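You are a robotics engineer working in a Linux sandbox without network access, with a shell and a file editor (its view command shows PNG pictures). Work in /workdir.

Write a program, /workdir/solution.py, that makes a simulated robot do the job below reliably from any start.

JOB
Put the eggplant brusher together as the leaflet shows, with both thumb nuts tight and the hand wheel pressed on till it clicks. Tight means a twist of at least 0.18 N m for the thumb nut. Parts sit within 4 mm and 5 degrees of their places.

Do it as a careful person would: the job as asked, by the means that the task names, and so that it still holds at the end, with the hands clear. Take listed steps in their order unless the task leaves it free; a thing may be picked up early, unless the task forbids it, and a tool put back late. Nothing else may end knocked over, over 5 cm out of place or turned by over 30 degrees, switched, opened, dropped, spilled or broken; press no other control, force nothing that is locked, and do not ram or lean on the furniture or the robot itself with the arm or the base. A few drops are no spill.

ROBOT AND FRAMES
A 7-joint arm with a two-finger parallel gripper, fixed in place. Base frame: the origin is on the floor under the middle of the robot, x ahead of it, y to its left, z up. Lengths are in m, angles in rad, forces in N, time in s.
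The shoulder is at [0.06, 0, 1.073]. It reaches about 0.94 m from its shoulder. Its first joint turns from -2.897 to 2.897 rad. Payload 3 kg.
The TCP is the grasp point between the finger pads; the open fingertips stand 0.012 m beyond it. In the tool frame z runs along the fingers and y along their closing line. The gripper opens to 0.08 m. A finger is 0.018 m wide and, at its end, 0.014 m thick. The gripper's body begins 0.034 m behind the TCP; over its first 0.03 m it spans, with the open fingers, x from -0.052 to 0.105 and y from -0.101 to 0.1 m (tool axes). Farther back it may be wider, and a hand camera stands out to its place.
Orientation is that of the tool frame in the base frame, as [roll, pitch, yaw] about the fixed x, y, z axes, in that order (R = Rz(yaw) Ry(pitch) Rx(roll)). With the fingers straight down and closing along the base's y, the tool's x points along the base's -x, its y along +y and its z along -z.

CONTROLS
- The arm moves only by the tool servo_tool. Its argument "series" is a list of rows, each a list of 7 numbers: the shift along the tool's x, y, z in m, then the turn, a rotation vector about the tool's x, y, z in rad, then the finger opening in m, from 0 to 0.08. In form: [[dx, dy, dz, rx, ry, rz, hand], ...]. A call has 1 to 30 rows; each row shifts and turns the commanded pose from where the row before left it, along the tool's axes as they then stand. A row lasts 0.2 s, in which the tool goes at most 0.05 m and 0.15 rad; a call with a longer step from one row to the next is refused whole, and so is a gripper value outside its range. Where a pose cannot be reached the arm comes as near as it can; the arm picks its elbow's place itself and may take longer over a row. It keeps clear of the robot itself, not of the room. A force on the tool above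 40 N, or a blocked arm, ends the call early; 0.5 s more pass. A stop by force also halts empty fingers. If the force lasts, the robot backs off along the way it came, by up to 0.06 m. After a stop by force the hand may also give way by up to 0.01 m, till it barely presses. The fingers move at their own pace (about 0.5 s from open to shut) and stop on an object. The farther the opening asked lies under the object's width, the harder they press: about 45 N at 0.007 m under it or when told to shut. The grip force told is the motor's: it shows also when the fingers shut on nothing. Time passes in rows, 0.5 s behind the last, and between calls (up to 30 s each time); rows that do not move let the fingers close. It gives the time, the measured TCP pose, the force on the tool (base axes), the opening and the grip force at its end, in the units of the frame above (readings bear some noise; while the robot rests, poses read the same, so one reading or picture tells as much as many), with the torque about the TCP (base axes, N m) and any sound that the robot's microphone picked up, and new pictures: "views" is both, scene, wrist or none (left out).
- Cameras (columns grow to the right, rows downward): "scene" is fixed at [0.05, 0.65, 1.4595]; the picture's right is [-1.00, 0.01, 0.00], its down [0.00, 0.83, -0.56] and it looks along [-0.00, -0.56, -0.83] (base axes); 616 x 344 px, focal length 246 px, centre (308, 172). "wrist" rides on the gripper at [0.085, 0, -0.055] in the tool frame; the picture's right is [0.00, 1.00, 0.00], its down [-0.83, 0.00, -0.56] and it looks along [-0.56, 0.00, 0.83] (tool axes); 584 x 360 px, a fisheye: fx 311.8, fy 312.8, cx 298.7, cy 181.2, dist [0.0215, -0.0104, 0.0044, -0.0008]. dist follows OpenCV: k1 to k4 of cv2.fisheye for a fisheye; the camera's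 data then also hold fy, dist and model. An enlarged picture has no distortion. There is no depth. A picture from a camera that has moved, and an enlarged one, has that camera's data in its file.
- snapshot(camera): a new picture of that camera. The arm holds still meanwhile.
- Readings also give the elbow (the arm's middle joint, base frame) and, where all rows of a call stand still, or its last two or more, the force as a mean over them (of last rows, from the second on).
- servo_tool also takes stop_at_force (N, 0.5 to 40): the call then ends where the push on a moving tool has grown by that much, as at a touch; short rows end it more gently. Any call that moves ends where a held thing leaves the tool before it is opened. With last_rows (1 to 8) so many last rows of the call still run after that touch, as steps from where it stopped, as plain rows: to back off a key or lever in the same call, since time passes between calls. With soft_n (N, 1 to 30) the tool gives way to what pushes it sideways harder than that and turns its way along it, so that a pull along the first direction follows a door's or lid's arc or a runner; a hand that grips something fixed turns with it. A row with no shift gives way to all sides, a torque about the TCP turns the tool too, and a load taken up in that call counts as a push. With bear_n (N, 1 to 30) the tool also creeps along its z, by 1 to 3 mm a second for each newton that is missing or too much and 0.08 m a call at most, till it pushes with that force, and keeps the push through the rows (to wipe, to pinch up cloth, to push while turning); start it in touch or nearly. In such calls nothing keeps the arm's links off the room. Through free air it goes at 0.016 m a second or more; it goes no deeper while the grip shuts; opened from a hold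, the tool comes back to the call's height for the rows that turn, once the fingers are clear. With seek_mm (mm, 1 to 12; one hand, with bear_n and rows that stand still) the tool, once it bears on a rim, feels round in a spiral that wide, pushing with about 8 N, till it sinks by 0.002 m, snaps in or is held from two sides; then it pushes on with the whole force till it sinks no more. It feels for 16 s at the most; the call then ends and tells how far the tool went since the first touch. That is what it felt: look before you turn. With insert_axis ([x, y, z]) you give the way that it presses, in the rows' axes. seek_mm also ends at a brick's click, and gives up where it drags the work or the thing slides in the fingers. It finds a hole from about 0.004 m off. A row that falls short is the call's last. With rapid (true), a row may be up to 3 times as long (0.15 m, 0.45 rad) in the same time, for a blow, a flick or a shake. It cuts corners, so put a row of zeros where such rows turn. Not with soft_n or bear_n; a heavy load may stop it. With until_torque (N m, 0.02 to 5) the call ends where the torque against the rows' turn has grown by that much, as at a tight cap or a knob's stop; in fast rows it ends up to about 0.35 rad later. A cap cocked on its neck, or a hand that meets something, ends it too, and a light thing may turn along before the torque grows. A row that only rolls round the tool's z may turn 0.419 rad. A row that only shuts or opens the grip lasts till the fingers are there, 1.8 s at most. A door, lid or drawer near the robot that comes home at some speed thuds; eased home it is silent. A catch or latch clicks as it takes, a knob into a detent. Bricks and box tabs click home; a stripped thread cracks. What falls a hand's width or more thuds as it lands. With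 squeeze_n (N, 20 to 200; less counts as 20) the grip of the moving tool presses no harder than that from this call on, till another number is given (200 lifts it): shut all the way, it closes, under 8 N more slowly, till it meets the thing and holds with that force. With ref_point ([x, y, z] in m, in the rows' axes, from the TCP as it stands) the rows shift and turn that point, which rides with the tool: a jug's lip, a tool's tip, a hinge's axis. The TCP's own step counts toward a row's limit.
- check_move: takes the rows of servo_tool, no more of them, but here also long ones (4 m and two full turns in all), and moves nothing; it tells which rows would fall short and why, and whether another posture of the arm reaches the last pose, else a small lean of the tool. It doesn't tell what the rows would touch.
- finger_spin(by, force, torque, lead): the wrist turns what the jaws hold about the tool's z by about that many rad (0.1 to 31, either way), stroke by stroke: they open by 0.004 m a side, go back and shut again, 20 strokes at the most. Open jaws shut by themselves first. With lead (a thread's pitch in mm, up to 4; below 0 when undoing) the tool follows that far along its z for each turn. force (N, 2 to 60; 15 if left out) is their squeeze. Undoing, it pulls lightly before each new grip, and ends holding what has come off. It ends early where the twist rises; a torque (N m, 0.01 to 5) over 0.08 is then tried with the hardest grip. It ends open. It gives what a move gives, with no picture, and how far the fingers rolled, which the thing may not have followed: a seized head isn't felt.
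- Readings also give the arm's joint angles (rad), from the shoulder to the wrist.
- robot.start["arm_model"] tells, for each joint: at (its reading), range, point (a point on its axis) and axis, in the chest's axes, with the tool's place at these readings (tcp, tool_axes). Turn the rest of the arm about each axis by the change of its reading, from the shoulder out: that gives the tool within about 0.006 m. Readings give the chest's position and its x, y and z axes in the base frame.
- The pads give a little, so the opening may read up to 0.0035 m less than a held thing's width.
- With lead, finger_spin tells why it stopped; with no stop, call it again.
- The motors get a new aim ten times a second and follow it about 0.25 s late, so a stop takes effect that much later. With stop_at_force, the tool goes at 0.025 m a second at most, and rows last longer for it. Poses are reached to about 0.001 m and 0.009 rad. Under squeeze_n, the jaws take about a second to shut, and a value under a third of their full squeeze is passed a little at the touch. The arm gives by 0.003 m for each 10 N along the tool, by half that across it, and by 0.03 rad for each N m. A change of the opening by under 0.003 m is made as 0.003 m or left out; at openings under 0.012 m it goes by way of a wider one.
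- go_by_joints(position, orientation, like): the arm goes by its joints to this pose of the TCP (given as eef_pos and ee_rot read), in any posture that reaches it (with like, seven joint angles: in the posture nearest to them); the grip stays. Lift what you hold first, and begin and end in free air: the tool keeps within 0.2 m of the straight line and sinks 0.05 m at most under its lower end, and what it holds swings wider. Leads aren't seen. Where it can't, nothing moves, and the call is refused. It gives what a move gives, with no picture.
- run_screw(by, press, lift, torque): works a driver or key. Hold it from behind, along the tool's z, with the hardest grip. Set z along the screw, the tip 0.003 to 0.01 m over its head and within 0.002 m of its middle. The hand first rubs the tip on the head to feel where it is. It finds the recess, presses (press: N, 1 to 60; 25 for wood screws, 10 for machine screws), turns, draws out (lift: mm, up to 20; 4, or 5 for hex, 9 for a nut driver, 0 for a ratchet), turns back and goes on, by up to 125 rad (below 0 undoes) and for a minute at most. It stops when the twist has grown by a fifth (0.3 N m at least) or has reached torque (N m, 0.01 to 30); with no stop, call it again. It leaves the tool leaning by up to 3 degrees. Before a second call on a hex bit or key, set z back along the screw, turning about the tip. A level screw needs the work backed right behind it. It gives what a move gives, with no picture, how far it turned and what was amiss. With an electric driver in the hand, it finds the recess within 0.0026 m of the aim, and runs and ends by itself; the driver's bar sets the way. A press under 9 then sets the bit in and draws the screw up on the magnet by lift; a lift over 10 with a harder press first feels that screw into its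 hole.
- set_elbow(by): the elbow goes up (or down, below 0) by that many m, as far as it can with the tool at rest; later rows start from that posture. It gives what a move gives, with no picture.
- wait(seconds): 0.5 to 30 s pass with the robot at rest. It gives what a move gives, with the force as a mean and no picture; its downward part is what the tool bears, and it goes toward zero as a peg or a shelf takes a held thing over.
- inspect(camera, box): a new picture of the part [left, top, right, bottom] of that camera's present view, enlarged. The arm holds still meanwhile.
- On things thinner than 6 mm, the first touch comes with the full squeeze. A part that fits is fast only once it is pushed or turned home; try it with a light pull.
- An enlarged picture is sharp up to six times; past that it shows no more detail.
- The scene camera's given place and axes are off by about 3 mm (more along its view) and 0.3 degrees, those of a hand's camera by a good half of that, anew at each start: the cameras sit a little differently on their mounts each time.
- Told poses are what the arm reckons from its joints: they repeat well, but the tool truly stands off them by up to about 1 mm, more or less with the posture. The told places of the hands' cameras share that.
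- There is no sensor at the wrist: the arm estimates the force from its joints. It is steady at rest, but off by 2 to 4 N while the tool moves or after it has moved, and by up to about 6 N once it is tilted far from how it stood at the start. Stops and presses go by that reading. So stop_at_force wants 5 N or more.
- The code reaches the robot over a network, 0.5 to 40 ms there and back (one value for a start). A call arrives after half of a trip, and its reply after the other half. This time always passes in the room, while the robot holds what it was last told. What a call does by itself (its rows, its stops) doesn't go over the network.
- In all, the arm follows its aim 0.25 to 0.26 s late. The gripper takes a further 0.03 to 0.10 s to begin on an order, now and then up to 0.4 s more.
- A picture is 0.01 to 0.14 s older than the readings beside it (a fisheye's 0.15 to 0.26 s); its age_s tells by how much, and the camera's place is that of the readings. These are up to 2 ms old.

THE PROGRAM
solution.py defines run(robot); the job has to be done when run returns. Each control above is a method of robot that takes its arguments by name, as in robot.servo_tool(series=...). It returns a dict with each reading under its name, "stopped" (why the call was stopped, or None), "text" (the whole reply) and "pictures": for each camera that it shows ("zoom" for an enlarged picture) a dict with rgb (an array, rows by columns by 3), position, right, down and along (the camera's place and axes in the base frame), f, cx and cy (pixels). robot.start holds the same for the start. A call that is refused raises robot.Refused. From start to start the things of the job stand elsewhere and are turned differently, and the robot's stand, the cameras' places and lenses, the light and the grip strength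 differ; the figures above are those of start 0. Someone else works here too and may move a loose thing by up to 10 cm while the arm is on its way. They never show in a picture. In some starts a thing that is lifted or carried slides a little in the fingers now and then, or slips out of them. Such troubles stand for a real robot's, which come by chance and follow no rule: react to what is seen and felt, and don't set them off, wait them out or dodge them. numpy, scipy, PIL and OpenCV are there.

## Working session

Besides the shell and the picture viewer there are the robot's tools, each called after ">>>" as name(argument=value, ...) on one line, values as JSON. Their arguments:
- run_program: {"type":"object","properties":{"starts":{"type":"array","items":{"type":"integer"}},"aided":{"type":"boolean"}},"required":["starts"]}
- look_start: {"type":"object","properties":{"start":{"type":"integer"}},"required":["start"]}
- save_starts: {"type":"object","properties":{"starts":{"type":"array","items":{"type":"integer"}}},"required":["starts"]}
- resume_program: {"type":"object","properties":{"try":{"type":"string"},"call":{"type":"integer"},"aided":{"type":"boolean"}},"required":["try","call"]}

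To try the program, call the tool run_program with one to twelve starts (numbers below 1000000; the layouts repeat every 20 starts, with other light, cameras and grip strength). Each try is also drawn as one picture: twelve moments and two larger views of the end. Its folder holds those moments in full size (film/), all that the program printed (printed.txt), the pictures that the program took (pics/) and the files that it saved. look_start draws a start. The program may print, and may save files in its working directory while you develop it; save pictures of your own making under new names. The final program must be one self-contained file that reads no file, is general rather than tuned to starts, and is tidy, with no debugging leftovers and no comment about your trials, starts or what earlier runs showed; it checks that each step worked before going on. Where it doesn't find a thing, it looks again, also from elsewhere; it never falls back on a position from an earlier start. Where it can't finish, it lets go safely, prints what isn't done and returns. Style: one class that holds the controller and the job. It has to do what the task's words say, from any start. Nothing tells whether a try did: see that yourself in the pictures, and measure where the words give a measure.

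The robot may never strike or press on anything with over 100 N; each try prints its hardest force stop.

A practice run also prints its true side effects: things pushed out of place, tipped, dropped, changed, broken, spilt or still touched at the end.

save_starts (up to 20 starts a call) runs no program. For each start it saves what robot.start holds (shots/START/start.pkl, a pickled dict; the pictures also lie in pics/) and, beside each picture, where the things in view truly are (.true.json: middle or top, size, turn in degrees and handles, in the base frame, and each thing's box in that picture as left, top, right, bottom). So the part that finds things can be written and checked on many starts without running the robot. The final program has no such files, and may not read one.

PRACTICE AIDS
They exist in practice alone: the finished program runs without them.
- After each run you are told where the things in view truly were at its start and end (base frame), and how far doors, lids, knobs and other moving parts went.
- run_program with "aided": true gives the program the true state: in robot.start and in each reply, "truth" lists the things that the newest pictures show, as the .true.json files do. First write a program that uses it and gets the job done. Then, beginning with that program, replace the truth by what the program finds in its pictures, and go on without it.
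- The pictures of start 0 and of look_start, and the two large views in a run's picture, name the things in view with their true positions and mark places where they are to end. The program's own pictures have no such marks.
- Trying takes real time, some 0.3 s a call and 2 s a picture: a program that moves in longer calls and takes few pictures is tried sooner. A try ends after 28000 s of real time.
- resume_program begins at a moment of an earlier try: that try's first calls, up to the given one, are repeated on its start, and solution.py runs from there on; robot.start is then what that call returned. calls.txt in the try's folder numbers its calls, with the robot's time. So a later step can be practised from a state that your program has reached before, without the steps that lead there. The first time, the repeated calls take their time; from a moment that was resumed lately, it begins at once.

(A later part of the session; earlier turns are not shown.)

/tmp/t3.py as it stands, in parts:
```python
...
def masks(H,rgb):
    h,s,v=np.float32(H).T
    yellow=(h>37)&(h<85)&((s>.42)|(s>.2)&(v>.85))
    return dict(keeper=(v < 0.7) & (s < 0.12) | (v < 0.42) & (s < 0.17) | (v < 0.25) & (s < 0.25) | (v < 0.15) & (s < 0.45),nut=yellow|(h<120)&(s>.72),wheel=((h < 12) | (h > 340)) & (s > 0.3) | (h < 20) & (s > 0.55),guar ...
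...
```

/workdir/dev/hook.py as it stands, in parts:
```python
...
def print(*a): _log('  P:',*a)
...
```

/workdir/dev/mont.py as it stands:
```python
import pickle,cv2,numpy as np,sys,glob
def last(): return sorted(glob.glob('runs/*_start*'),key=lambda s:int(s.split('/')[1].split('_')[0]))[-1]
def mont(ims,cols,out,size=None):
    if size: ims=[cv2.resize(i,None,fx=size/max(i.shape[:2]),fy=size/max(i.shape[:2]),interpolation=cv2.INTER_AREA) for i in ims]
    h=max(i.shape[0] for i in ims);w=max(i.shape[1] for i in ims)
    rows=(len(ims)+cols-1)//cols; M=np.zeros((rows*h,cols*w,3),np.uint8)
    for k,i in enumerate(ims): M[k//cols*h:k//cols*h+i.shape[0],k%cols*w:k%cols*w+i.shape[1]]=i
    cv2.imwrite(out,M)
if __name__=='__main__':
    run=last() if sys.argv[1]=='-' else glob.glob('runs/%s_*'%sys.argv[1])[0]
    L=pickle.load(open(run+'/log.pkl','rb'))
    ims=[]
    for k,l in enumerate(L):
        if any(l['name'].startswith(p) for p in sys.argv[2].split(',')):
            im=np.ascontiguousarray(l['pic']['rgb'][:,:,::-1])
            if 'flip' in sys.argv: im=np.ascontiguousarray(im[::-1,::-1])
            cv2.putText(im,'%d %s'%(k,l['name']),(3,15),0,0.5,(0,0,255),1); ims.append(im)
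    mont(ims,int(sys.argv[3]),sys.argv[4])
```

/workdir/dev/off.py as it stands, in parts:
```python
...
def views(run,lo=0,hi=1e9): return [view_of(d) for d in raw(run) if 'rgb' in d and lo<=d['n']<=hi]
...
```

View /workdir/v/a.png

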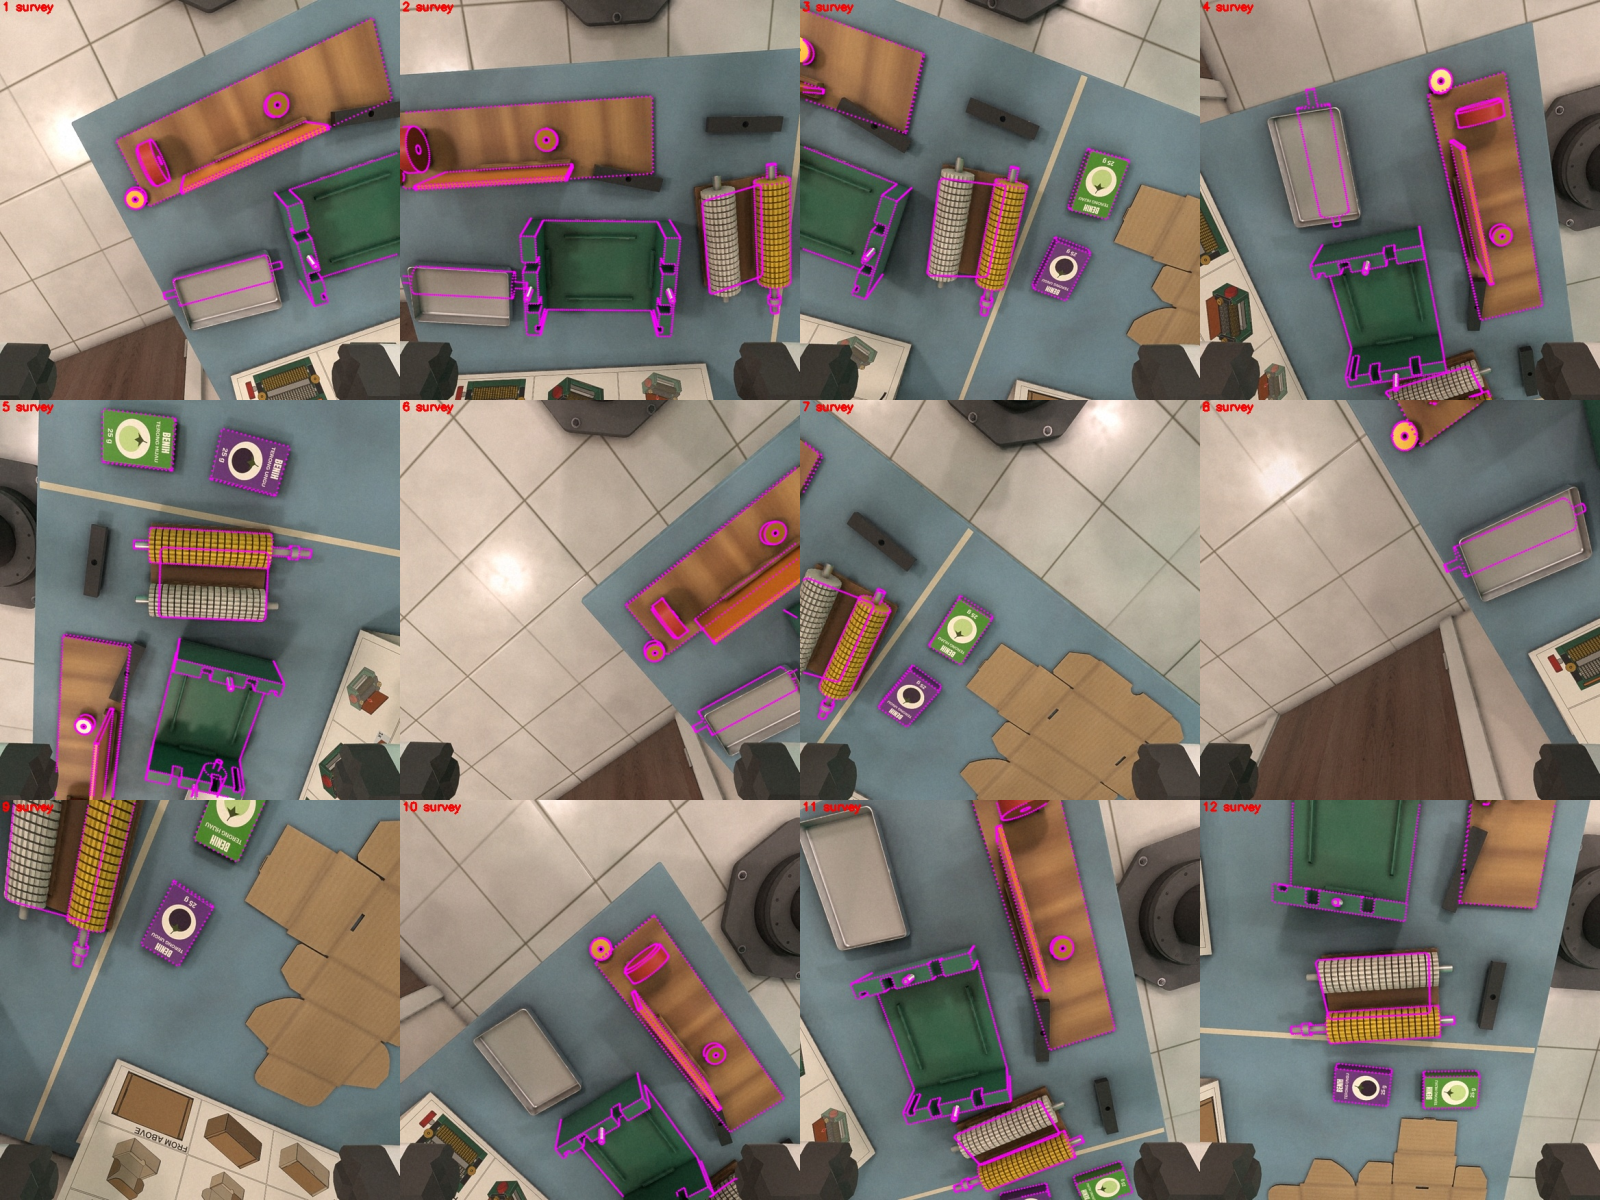

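```bash
cd /workdir && sed -n 560,1110p dev/d_job.py
```

```text
        return best if np.isfinite(best.cost) else None

    def plan_seat(self, thing, seat):
        goals = self.frame.T @ seat.poses
        return self.plan(thing, goals, 6 * (1 - goals[:, 2, 2]), self.frame.T[:3, :3] @ seat.entry,
                         seat.slant + 4 * (thing is self.held))

    def free_spots(self, thing):
        """A few places on the bench where the kit was laid out, clear of other things and within easy reach."""
        radius = thing.kind.size / 2
        x, y = np.meshgrid(*[np.arange(-0.4, 0.41, 0.02)] * 2)
        points = self.centre + np.c_[x.ravel(), y.ravel(), 0 * x.ravel()]
        points = points[self.on_bench(points, radius + 0.02) & within(self.area, points, radius - 0.07)]
        around = gather([(t.kind.blocks, t.T) for t in self.others(thing)])
        local = np.einsum("nmi,mij->nmj", points[:, None] - around.centres, around.axes)
        gaps = norm(np.maximum(np.abs(local) - around.halves, 0), axis=2) - radius
        tall = block_corners(around)[..., 2].max(1) > self.bench + 0.05
        merit = (np.minimum(gaps.min(1), 0.03) + 0.5 * np.minimum(gaps[:, tall].min(1), 0.1)
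                 - 0.4 * np.maximum(np.abs(norm((points - self.shoulder)[:, :2], axis=1) - 0.54) - 0.1, 0))
        merit[gaps.min(1) < 0.005] = -np.inf
        spots = []
        while len(spots) < 3 and np.isfinite(merit).any():
            spots.append(points[np.argmax(merit)])
            merit[norm(points - spots[-1], axis=1) < 0.05] = -np.inf
        return spots

    def serves(self, thing, T, seat):
        """Whether a thing could be taken for its seat if it lay at a pose."""
        truth = thing.T, self.held
        thing.T, self.held = T, None
        plan = self.plan_seat(thing, seat)
        thing.T, self.held = truth
        return plan is not None

    def plan_aside(self, thing, seat):
        """A move to a free spot from which the thing can be taken for its seat, or else as near to that as can be."""
        kind = thing.kind
        now = levelled(kind, self.tool @ self.hold.T if thing is self.held else thing.T)[:3, :3]
        homes = seat.poses[:1] if kind.axis != 0 else seat.poses[::len(seat.poses) // 7 + 1]
        ways = [(150.0 * j, R @ home[:3, :3]) for j, R in enumerate(kind.rests[:2]) for home in homes]
        choices = list(product(enumerate(self.free_spots(thing)), ways + [(400.0, now)],
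                               range(0, 360, 30 if kind.axis == 0 else 15)))
        if not choices:
            return None
        goals = np.array([resting(kind, angles(z=yaw) @ R, spot, self.bench) for (_, spot), (_, R), yaw in choices])
        costs = np.array([8 * i + cost for (i, _), (cost, _), _ in choices])
        plans = [self.plan(thing, goals, costs, 0.02 * UP)]
        while plans[-1] and costs[plans[-1].index] < 150 and len(plans) < 12:
            goal = plans[-1].goal
            if self.serves(thing, goal, seat):
                return plans[-1]
            costs[[norm((T - goal)[:3, 3]) < 0.02 and attitude_gap(kind, T, goal) < 5 for T in goals]] = np.inf
            plans.append(self.plan(thing, goals, costs, 0.02 * UP))
        if len(plans) > 1:
            return plans[len(thing.trail) % (len(plans) - 1)]
        if not plans[0] or not kind.steady:
            return plans[0]
        plans += [self.plan(thing, goals, costs + 30, 0.02 * UP, tip=tip) for tip in (kind.steady, -kind.steady)]
        best = min(filter(None, plans), key=lambda plan: plan.cost)
        best.goal = shifted(best.goal, (self.bench - apply(best.goal, kind.corners)[:, 2].min()) * UP)
        return best

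    def plan_drag(self, thing, plumb):
        """Where to bear on a thing with the shut fingers, and which way to slide it into the open.

        What would topple or roll far is left alone; plumb: so is a nut on its side, and the fingers don't lean.
        """
        kind = thing.kind
        rolls = kind.axis is not None and abs(thing.T[2, kind.axis]) < 0.5
        if np.ptp(apply(thing.T, kind.corners)[:, 2]) > 0.035 or thing.name == "pan" or rolls and plumb:
            return None
        centre = apply(thing.T, kind.middle)
        around = self.obstacles(centre, thing)
        lifted = shifted(thing.T, 0.0025 * UP)
        least = min(clearance(lifted[None], kind.blocks, around)[0], 0.0015) - 0.0007
        picks = thing.T @ kind.grips
        good = np.argsort(kind.costs + lean(picks))[:40]
        options = []
        for heading in range(0, 360, 12):
            ways = np.arange(0.005, 0.141, 0.005)[:, None] * angles(z=heading)[:, 0]
            gaps = np.minimum.accumulate(clearance(shifted(np.tile(lifted, (len(ways), 1, 1)), ways), kind.blocks, around))
            free = (gaps > least) & self.on_bench(apply(thing.T, kind.corners) + ways[:, None], 0.01).all(1)
            for way, gap in zip(ways[free][3::3], gaps[free][3::3]):
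                room = self.room(shifted(picks[good], way), kind.widths[good] + 0.008, around).max()
                been = any(norm(centre + way - place) < 0.02 for place in thing.trail)
                far = max(norm((centre + way - self.shoulder)[:2]) - 0.7, 0)
                rolled = norm(np.cross(way, thing.T[:3, kind.axis])) if rolls else 0
                options.append((min(room, 0.008) + 0.5 * min(gap, 0.002) - 0.025 * norm(way) - 0.02 * been
                                - 0.1 * far - 0.1 * rolled, way))
        top = np.r_[centre[:2], apply(thing.T, kind.corners)[:, 2].max()]
        leans = [(0, 0)] if plumb else [*product((0, 12, -12, 20, -20), (0, 4, -4)), *product([0], (12, -12, 25, -25))]
        over = np.array([pose(top, angles(z=heading) @ angles(x=x, y=y) @ DOWN) @ drawn(8 * np.sign(y), 13 * np.sign(x), -13)
                         for x, y in leans for heading in range(0, 360, 10)])
        for worth, way in sorted(options, key=lambda o: -o[0])[:20]:
            touches = shifted(over, -0.004 * unit(way))  # borne on behind its middle, it won't trip forward
            room = self.room(touches, np.zeros(len(touches)), around, [share * way for share in (0, 0.33, 0.67, 1)])
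            cost = crowding(room, 0.002 * plumb) + lean(touches) - 500 * np.minimum(room, 0.015)
            fine = np.flatnonzero(np.isfinite(cost))
            if len(fine):
                fine = fine[self.reaches(touches[fine], shifted(touches[fine], way), self.raised(touches[fine]))]
            if len(fine):
                return Bag(cost=-5000 * worth, touch=touches[fine[np.argmin(cost[fine])]], way=way)
        return None

    def spare(self, thing, seat, frames):
        """For poses of the frame: the reach and the room left over when a part is brought to its seat plumb."""
        radii = np.arange(0.5, 1, 0.002)
        ladder = np.array([pose((self.shoulder[0] + r, self.shoulder[1], self.bench + 0.09), DOWN) for r in radii])
        span = radii[self.reaches(ladder)].max() - RESERVE
        kind, home = seat.kind, max(seat.poses, key=lambda T: T[2, 2])
        around = self.obstacles(self.frame.T[:3, 3], thing, *self.carried(self.frame))
        before = frames @ shifted(home, seat.entry)
        best = np.full(len(frames), -np.inf)
        for i in np.argsort(kind.costs + lean(home @ kind.grips), kind="stable")[:4]:
            tools = np.concatenate([frames @ home, before]) @ kind.grips[i]
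            reach = span - norm((tools[:, :3, 3] - self.shoulder)[:, :2], axis=1)
            room = clearance(tools, hand(kind.widths[i] + 0.008), around)
            best = np.maximum(best, np.minimum(reach, room).reshape(2, -1).min(0))
        return np.minimum(best, clearance(before, kind.blocks, around))

    def plan_shift(self, thing, seat):
        """A move of the frame that leaves more to spare at a seat."""
        return self.plan_pull(lambda frames: self.spare(thing, seat, frames))

    def plan_retreat(self, thing, seat):
        """A move of the frame that makes room for the hand at a part which lies close beside it."""
        def leeway(frames):
            poses = (inv(frames)[:, None] @ picks).reshape(-1, 4, 4)
            room = self.room(poses, np.tile(openings, len(frames)), self.frame_blocks()).reshape(len(frames), -1)
            return np.minimum(room.max(1), self.spare(thing, seat, frames) + 0.003)

        picks = thing.T @ thing.kind.grips
        good = np.argsort(thing.kind.costs + lean(picks), kind="stable")[:60]
        picks, openings = picks[good], thing.kind.widths[good] + 0.008
        room = self.room(picks, openings, self.obstacles(thing.T[:3, 3], thing, *self.carried(self.frame)))
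        fine = np.flatnonzero((room > 0.002) & self.reaches(picks, self.raised(picks)))[:12]
        picks, openings = picks[fine], openings[fine]
        plan = self.plan_pull(leeway) if len(fine) else None
        return plan if plan and plan.worth > 0.001 else None

    def frame_blocks(self):
        return gather([(self.frame.kind.blocks, np.eye(4))] + [(t.kind.blocks, t.home) for t in self.things if t.seat])

    def plan_pull(self, leeway):
        """The pull at a wall of the frame that gains most leeway; the frame swings round as it follows."""
        frame, kind = self.frame, self.frame.kind
        now = leeway(frame.T[None])[0]
        if now > 0.004:
            return None
        body, around = self.frame_blocks(), self.obstacles(frame.T[:3, 3], *self.carried(frame))
        lifted = shifted(frame.T, 0.007 * UP)
        least = min(clearance(lifted[None], body, around)[0] - 0.001, 0.005)
        grips = kind.grips[lean(frame.T @ kind.grips) < 35]
        costs, margins = self.pick_costs(frame, frame.T @ grips, np.full(len(grips), kind.widths[0]))
        costs += lean(frame.T @ grips)
        best = Bag(worth=now + 0.002)
        for spot in np.unique(grips[np.isfinite(costs), :3, 3], axis=0):
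            i = np.argmin(np.where(norm(grips[:, :3, 3] - spot, axis=1) < MM, costs, np.inf))
            pick = frame.T @ grips[i]
            arm = (pick - frame.T)[:3, 3] * (1, 1, 0)
            ways = [length * angles(z=a)[:, 0] for length in np.arange(0.01, 0.061, 0.01) for a in range(0, 360, 15)]
            moves = np.array([[pose(pick[:3, 3] + s * way, turn(s * np.cross(arm, way) / (arm @ arm + FRAME_DRAG ** 2)))
                               @ pose(-pick[:3, 3]) for way in ways] for s in (0.33, 0.67, 1)])
            gaps = np.minimum(clearance((moves @ lifted).reshape(-1, 4, 4), body, around),
                              clearance((moves @ pick).reshape(-1, 4, 4), hand(0.03), around)).reshape(3, -1).min(0)
            frames = moves[-1] @ frame.T
            strayed = [norm((T - self.station)[:3, 3]) > 0.044 or attitude_gap(kind, T, self.station) > 25 for T in frames]
            worth = np.minimum(leeway(frames), 0.012) - 0.03 * norm(ways, axis=1)
            worth[(gaps < least) | strayed | ~self.reaches(moves[-1] @ pick)] = -np.inf
            k = np.argmax(worth)
            if worth[k] > best.worth:
                best = Bag(worth=worth[k], cost=0, grip=grips[i], width=kind.widths[0], margin=margins[i], move=moves[-1, k])
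        return best if best.worth > now + 0.002 else None

    def next_move(self, thing, seat):
        """The best thing to do with a loose part, as (cost, action, plan)."""
        remedies = [(self.plan_seat, seat, self.fetch), (self.plan_shift, seat, self.shift_frame),
                    (self.plan_aside, seat, self.lay_aside), (self.plan_drag, True, self.drag),
                    (self.plan_retreat, seat, self.shift_frame), (self.plan_drag, False, self.drag)]
        for rank, (planner, argument, action) in enumerate(remedies):
            plan = planner(thing, argument)
            if plan:
                return 1000 * rank + plan.cost, action, plan
        return np.inf, None, None

    # ------------------------------------------------------------ handling parts

    def grasp(self, thing, plan):
        """Looks once more from just above, and grips the thing."""
        self.set_opening(plan.width + plan.margin)
        self.travel(shifted(backed(thing.T @ plan.grip), 0.04 * UP))
        thing.T = self.still_there(thing)
        self.creep(backed(thing.T @ plan.grip))
        self.creep(thing.T @ plan.grip)
        self.set_opening(0)
        if not max(plan.width - 0.0045, 0.0007) < self.state["finger_gap"] < plan.width + 0.003:
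            self.set_opening(plan.width + plan.margin)
            raise Setback(f"the fingers missed the {thing.name}")

    def take_hold(self, thing, plan):
        """Grips a part and notes how it looks between the fingers, so that a slide will show."""
        self.grasp(thing, plan)
        miss = apply(inv(self.tool), (thing.T @ plan.grip)[:3, 3]) * (1, 0, 1)
        T = shifted(inv(plan.grip), miss)
        self.held = thing
        self.hold = Bag(T=T, seen=T, origin=thing.T, gap=self.state["finger_gap"], width=plan.width, tries=0)
        if self.screened(thing, self.tool[None])[0]:
            return
        if self.check_hold(-0.05) < 0.3:
            self.let_go(plan.margin)
            raise Setback(f"the {thing.name} is not between the fingers as it should be")
        if norm(apply(self.hold.T, thing.kind.middle) - apply(T, thing.kind.middle)) < 0.004:
            self.hold.T = T

    def pick(self, thing, plan):
        self.take_hold(thing, plan)
        if not self.glide(shifted(self.aim, 0.03 * UP), step=0.005, stop_at_force=15):
            self.let_go(plan.margin)
            raise Setback(f"the {thing.name} does not come free")

    def still_there(self, thing):
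        view = self.picture(apply(thing.T, thing.kind.middle), thing.kind.size / 2 + 0.02)
        fit = self.remeasure(thing, [view], (1, 1, 0.3, 0.2, 0.2, 0.7))
        if fit.denied or norm(fit.T[:3, 3] - thing.T[:3, 3]) > 0.003:
            raise Setback(f"the {thing.name} has been moved")
        return fit.T

    def check_hold(self, doubt=0.05):
        """Sees how the held thing has moved in the fingers; the pan may sag, being held by one wall."""
        kind, hold = self.held.kind, self.hold
        view = self.picture(apply(self.tool @ hold.T, kind.middle), kind.size / 2 + 0.015)
        T, share = follow_hold(view, kind, self.tool @ hold.seen, self.tool, [(t.kind.blocks, t.T) for t in self.others()],
                               doubt, sag=5 * (self.held.name == "pan"))
        hold.T, hold.seen = inv(self.tool) @ T @ inv(hold.seen) @ hold.T, inv(self.tool) @ T
        return share

    def sight_frame(self, views):
        """Measures the frame anew, and searches round its place if it fits poorly there; tells whether it was seen."""
        if self.held:
            for view in views:
                load = view.told @ inv(self.camera) @ self.hold.T
                view.near = gather([(view.near, np.eye(4)), (self.held.kind.blocks, load)])
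        fit = self.remeasure(self.frame, views, STANDING)
        if fit.quality < 0.6:
            find = detect(views, self.frame.kind, self.beside(self.frame), self.bench, LEVEL, guess=self.frame.T)
            if find and find.quality > fit.quality + 0.15:
                self.frame.T = pose(find.T[:3, 3] * (1, 1, 0) + self.bench * UP, levelled(self.frame.kind, find.T)[:3, :3])
                fit = self.remeasure(self.frame, views, STANDING)
        if fit.quality > 0.35:
            self.frame.T = fit.T
        return fit.quality > 0.35

    def let_go(self, margin):
        self.held.T, self.held = self.tool @ self.hold.T, None
        self.set_opening(self.hold.width + margin)
        self.move(backed(self.aim), step=0.005)
        self.rise()

    def set_down(self, plan):
        """Lowers the held thing onto the bench."""
        self.carry(plan.goal @ inv(self.hold.T))
        self.check_hold()
        put = plan.goal @ inv(self.hold.T)
        self.creep(shifted(put, 0.008 * UP))
        self.glide(shifted(put, -0.003 * UP), step=0.002, stop_at_force=6)
        self.let_go(plan.release)

    def fetch(self, thing, plan):
        """Takes up a part for its seat; one that is already part of the way in is only gripped."""
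        if any(self.started(thing.T, seat) for seat in SEATS if seat.kind is thing.kind):
            self.take_hold(thing, plan)
        else:
            self.pick(thing, plan)

    def lay_aside(self, thing, plan):
        thing.trail.append(apply(thing.T, thing.kind.middle))
        self.pick(thing, plan)
        self.set_down(plan)

    def drag(self, thing, plan):
        thing.trail.append(apply(thing.T, thing.kind.middle))
        self.set_opening(0)
        self.travel(shifted(plan.touch, 0.06 * UP))
        self.still_there(thing)
        self.creep(shifted(plan.touch, 0.006 * UP))
        if not self.glide(shifted(plan.touch, -0.006 * UP), step=0.001, stop_at_force=5):
            self.glide(shifted(self.aim, -0.002 * UP))
            self.glide(shifted(self.aim, plan.way), step=0.005, stop_at_force=15)
        thing.T = shifted(thing.T, (self.tool - plan.touch)[:3, 3] * (1, 1, 0))
        self.move(backed(self.aim), step=0.005)
        self.rise()

    def shift_frame(self, _, plan):
        """Draws the frame over the bench by a wall; the arm gives under the pull, so it aims a little beyond."""
        self.grasp(self.frame, plan)
        start, goal = self.aim, plan.move @ self.aim
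        self.glide(blend(start, goal, 1 + 0.004 / norm((goal - start)[:3, 3])), step=0.003)
        self.glide(self.tool)
        self.frame.T = plan.move @ self.frame.T
        self.set_opening(plan.width + plan.margin)
        self.move(backed(self.aim), step=0.005)
        self.locate(self.frame)

    def tool_at(self, seat, home, out):
        """The tool's pose with the held thing so far out of its seat."""
        return self.frame.T @ shifted(home, -out * seat.way) @ inv(self.hold.T)

    def shortfall(self, seat, home):
        return (home[:3, 3] - (inv(self.frame.T) @ self.tool @ self.hold.T)[:3, 3]) @ seat.way

    def present(self, seat, home):
        """Brings the held thing just before its seat, in line with it."""
        out = seat.depth + 0.008
        self.carry(self.tool_at(seat, home, out))
        before = self.frame.T
        if not self.sight_frame([self.picture(apply(before, home[:3, 3] * (0.7, 0.5, 0) + 0.06 * UP), 0.12)]):
            if not self.sight_frame(self.look(apply(before, self.frame.kind.corners), 0.24, 0.42, 61, 2,
                                              but=self.carried(self.frame))):
                self.frame.T = None
                raise Setback("the frame is not where it was")
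            self.carry(self.tool_at(seat, home, out))
        if norm((self.frame.T - before)[:3, 3]) > 0.008:
            raise Setback("the frame has been moved")
        self.check_hold()
        self.creep(pose(self.tool_at(seat, home, out)[:3, 3] * (1, 1, 0) + self.aim[2, 3] * UP,
                        self.tool_at(seat, home, out)[:3, :3]))
        self.creep(self.tool_at(seat, home, out))
        self.check_hold()
        self.creep(self.tool_at(seat, home, out - 0.004))

    def slot_in(self, seat, home):
        """Slides the held guard down its two slots; caught at one end, it swings in the fingers and is tried again."""
        seen = inv(self.hold.T) @ self.hold.seen
        for x, y in ((0, 0), (1.6, 0), (-1.6, 0), (0, 1.5), (0, -1.5), (3.2, 0), (-3.2, 0)):
            line = home @ drawn(x - np.clip(seen[0, 3] / MM, -1, 1), y, 0)
            for out in (seat.depth + 0.003, seat.depth - 0.009, -0.003):
                before = self.hold.T
                self.glide(self.tool_at(seat, line, out), step=0.002, stop_at_force=6)
                if out < seat.depth:
                    self.check_hold()
                    if (self.shortfall(seat, home) > max(out, 0) + seat.slack
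                            or attitude_gap(seat.kind, before, self.hold.T) > 2.5):
                        break
            else:
                return
            self.draw_back(seat, home)
            if not self.held:
                break
        raise Setback(f"the {seat.name} does not go into its slots")

    def insert(self, seat, home):
        """Feeds the held thing in; where it catches it feels for the way, and failing that draws back."""
        self.glide(self.tool_at(seat, home, -0.003), step=0.002, stop_at_force=7)
        if self.shortfall(seat, home) > seat.slack:
            axis = self.aim[:3, :3].T @ self.frame.T[:3, :3] @ seat.way
            self.call("servo_tool", series=[[0, 0, 0, 0, 0, 0, 0]] * 3, bear_n=9, seek_mm=3, insert_axis=axis.tolist())
            self.aim = self.tool
            self.glide(shifted(self.aim, self.aim[:3, :3] @ axis * (self.shortfall(seat, home) + 0.003)),
                       step=0.002, stop_at_force=7)
        if self.shortfall(seat, home) > seat.slack:
            self.draw_back(seat, home)
            raise Setback(f"the {seat.name} does not go in")

    def draw_back(self, seat, home):
        out = seat.depth + 0.008 - self.shortfall(seat, home)
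        if not self.glide(shifted(self.aim, self.frame.T[:3, :3] @ seat.way * -out), step=0.003, stop_at_force=12):
            self.let_go(0.006)

    def tighten(self, seat):
        """Spins the held nut down its stud till it is tight."""
        nut, self.held = self.held, None
        nut.T = self.tool @ self.hold.T
        for _ in range(7):
            tight = "rose to the torque" in str(self.call("finger_spin", by=31, lead=PITCH, torque=TWIST))
            self.aim, self.opening = self.tool, self.state["finger_gap"]
            if self.arm["range"][6][1] - self.state["joint angles"][6] < 0.15:
                self.glide(self.aim @ pose(R=angles(z=-90)))
            if tight:
                break
        self.move(backed(self.aim), step=0.005)
        if not tight:
            raise Setback(f"the {seat.name} does not come tight")

    def press_on(self, seat, home):
        """Pushes the held wheel along its shaft, bit by bit, till it clicks."""
        way = self.frame.T[:3, :3] @ seat.way
        for _ in range(30):
            if self.clicked or self.shortfall(seat, home) < -0.006 or -way @ self.state["force"] > 35:
                break
            self.glide(shifted(self.aim, 0.001 * way))
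        if not self.clicked:
            self.draw_back(seat, home)
            raise Setback(f"the {seat.name} does not click")
        self.glide(pose(self.tool[:3, 3], self.aim[:3, :3]))

    def confirm(self, thing, seat, home):
        """Looks at a part that has been put in; if it sits in its place, it belongs to the frame from now on."""
        kind = thing.kind
        thing.T = self.frame.T @ home
        views = self.look_at(thing, least=0.1)
        self.sight_frame(views)
        thing.T = goal = self.frame.T @ home
        fit = self.remeasure(thing, views, (3, 3, 3, 3, 3, 3))
        thing.T, thing.dropped = fit.T, True
        if fit.score < FOUND - 0.1 or norm(apply(fit.T, kind.middle) - apply(goal, kind.middle)) > 0.003 \
                or attitude_gap(kind, fit.T, goal) > 4:
            raise Setback(f"the {seat.name} does not sit in its place")
        thing.seat, thing.home = seat, inv(self.frame.T) @ fit.T
        self.frame.kind = joined(self.frame.kind, kind, thing.home)

    # ------------------------------------------------------------ the job

    def set_up(self):
        if self.station is None:
            wide = self.find_frame()
            self.calibrate()
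            self.station = self.frame.T
            self.chart(wide)
        kit = [t for t in self.things if t.name != "packet"]
        self.survey(kit)
        self.area = hull(np.vstack([apply(t.T, t.kind.corners) for t in kit]))

    def take(self, seat):
        """Grips a part for a seat; one that can't be taken so as to go in is first moved into the open."""
        loose = [t for t in self.things if t.kind is seat.kind and not t.seat]
        if self.frame.T is None or any(t.T is None for t in loose):
            self.survey(loose)
        for _ in range(10):
            thing = min(loose, key=lambda t: self.urgency(t, seat)) if len(loose) > 1 else loose[0]
            self.locate(thing)
            _, action, plan = self.next_move(thing, seat)
            if not plan:
                break
            action(thing, plan)
            if self.held:
                return
        raise Setback(f"the {thing.name} can't be brought to lie so that it can be taken")

    def urgency(self, thing, seat):
        """Of two like parts the one that is in the way comes first, else the one that is easier to take."""
        if thing.T is None:
            return np.inf
        return self.next_move(thing, seat)[0] - 9000 * self.started(thing.T, seat) - 500 * thing.dropped

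    def started(self, T, seat):
        """Whether a part at a pose is already in line with its seat and part of the way in."""
        local = inv(self.frame.T) @ T
        short = seat.poses[0][:3, 3] - local[:3, 3]
        return (norm(np.cross(short, seat.way)) < 0.002 and short @ seat.way < seat.depth - 0.003
                and min(attitude_gap(seat.kind, local, home) for home in seat.poses) < 4)

    def fit_part(self, seat):
        if self.held and (self.frame.T is None or self.hold.tries > 1 or not self.plan_seat(self.held, seat)):
            self.put_away(seat)
        if not self.held:
            self.take(seat)
        thing, plan = self.held, self.plan_seat(self.held, seat)
        if not plan:
            raise Setback(f"the {thing.name} does not sit well in the fingers")
        home = seat.poses[plan.index]
        self.hold.tries += 1
        self.clicked = False
        if not self.started(self.tool @ self.hold.T, seat):
            self.present(seat, home)
        if thing is self.guard:
            self.slot_in(seat, home)
        else:
            self.insert(seat, home)
        if thing.name == "wheel":
            self.press_on(seat, home)
        if thing.name == "nut":
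            self.tighten(seat)
        else:
            self.let_go(plan.release)
        self.confirm(thing, seat, home)

    def put_away(self, seat):
        """Frees the hand by putting back what it holds, or by laying it on the bench."""
        plan = self.plan(self.held, self.hold.origin[None], np.zeros(1), 0.02 * UP) or self.plan_aside(self.held, seat)
        if not plan:
            raise Setback(f"there is no room to lay the {self.held.name} down")
        self.set_down(plan)

    def recover(self):
        """Gets the hand back into free air."""
        self.aim = self.tool
        if self.held:
            self.glide(shifted(self.aim, 0.02 * UP), step=0.005, stop_at_force=15)
            self.check_hold()
        else:
            if self.raised(self.aim)[2, 3] > self.aim[2, 3] + 0.05:
                self.glide(backed(self.aim), step=0.005)
            self.rise()

    def persist(self, step, *arguments):
        """Tries a step again and again; tells whether it worked."""
        for self.tries in range(TRIES):
            try:
                if self.tries:
                    self.recover()
                step(*arguments)
                return True
            except (Setback, self.robot.Refused) as setback:
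                print(setback)
        return False

    def clear_away(self):
        """Lays down what may still be held, in the end just where it is, and lifts the hand clear."""
        if self.held and self.tries < TRIES - 2:
            self.put_away(next(seat for seat in SEATS if seat.kind is self.held.kind))
        elif self.held:
            self.glide(shifted(self.aim, (self.bench - self.aim[2, 3]) * UP), step=0.005, stop_at_force=6)
            self.let_go(0.008)
        self.aim = self.tool
        self.rise()

    def assemble(self):
        remaining = list(SEATS)
        if self.persist(self.set_up):
            while remaining and self.persist(self.fit_part, remaining[0]):
                print(f"The {remaining.pop(0).name} is in place.")
        self.persist(self.clear_away)
        print("Not done: " + ", ".join(seat.name for seat in remaining) if remaining else "The brusher is assembled.")


def backed(T):
    """A tool pose drawn back along the fingers."""
    return shifted(T, -0.025 * T[:3, 2])


def levelled(kind, T):
    """The pose turned about the thing's middle into the nearest of the ways in which it lies flat."""
    if kind.axis is None:
        up = max(np.r_[T[:3, :3].T, -T[:3, :3].T], key=lambda v: v[2])
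    else:
        axis = T[:3, kind.axis]
        up = axis * np.sign(axis[2]) if abs(axis[2]) > 0.7 else unit(UP - axis * axis[2])
    R = turn(unit(np.cross(up, UP)) * np.arccos(min(up[2], 1))) @ T[:3, :3]
    return pose(apply(T, kind.middle) - R @ kind.middle, R)


def crowding(room, least):
    """The cost of passing things this closely."""
    return np.where(room > least, np.maximum(0.004 - room, 0) * 8000, np.inf)


def run(robot):
    Assembler(robot).assemble()
```

```bash
cd /workdir && cat > /tmp/w.py <<'E'
exec(open('dev/off.py').read())
vs=views('035_start275',25,53)
for v in vs[:3]: print(v.d['n'],v.d['gains']/v.d['gains'][1], v.rgb.shape)
v=vs[2] if len(vs)>2 else vs[0]
ims=[]
for v in vs[:4]:
    b=np.uint8(np.clip(v.rgb*v.d['gains']*255,0,255))[:,:,::-1]
    ims+=[np.ascontiguousarray(b),np.uint8(np.dstack([v.masks['dark']*255,v.masks['white']*255,v.masks['bench']*120]))]
mont(ims,4,'/workdir/v/a.png',380)
E
python3 /tmp/w.py; cat dev/cs.py
```

```text
29 [0.91156125 1.         1.1521738 ] (584, 584, 3)
32 [0.91156125 1.         1.1521738 ] (584, 584, 3)
35 [0.91156125 1.         1.1521738 ] (584, 584, 3)
# colour samples of parts over the saved views
exec(open('/workdir/dev/off.py').read())
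rows=[]
for run in sys.argv[2:]:
    for d in raw(run):
        if 'rgb' not in d or d['held']: continue
        v=view_of(d); ts=things(v); H=None
        for t in ts:
            if t.name not in('keeper','nut','wheel','guard','pan'): continue
            c=apply(t.T,t.kind.middle)
            if not in_picture(v,project(v,c),10) or pixels_per_m(v,c)<900: continue
            others=[x for x in ts if x is not t]
            T,q=fit_edges([v],t.kind,t.T,pose(c),(1.5,1.5,1,1,1,1),[(x.kind.blocks,x.T) for x in others],(2,1,.6))
            if q<.3: continue
            m=cv2.erode(np.uint8(paint(v.shape,outlines(v,t.kind,T))),np.ones((7,7),np.uint8))>0
            corners=block_corners(gather([(v.near,np.eye(4))]+[(x.kind.blocks,x.T) for x in others]))
            ahead=((corners-v.T[:3,3])@v.T[:3,2]).min(1)>5*MM
            m&=~paint(v.shape,project(v,corners[ahead&(corners[...,2].max(1)>apply(T,t.kind.corners)[:,2].min()+.005)]))
            if m.sum()<200: continue
            if H is None: H=hsv(v)
            i=np.random.default_rng(0).choice(m.sum(),200)
            rows.append((run,d['n'],t.name,q,np.float16(H[m][i]),v.rgb[m][i],v.rgb.reshape(-1,3).max(0)))
pickle.dump(rows,open(sys.argv[1],'wb'))
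```

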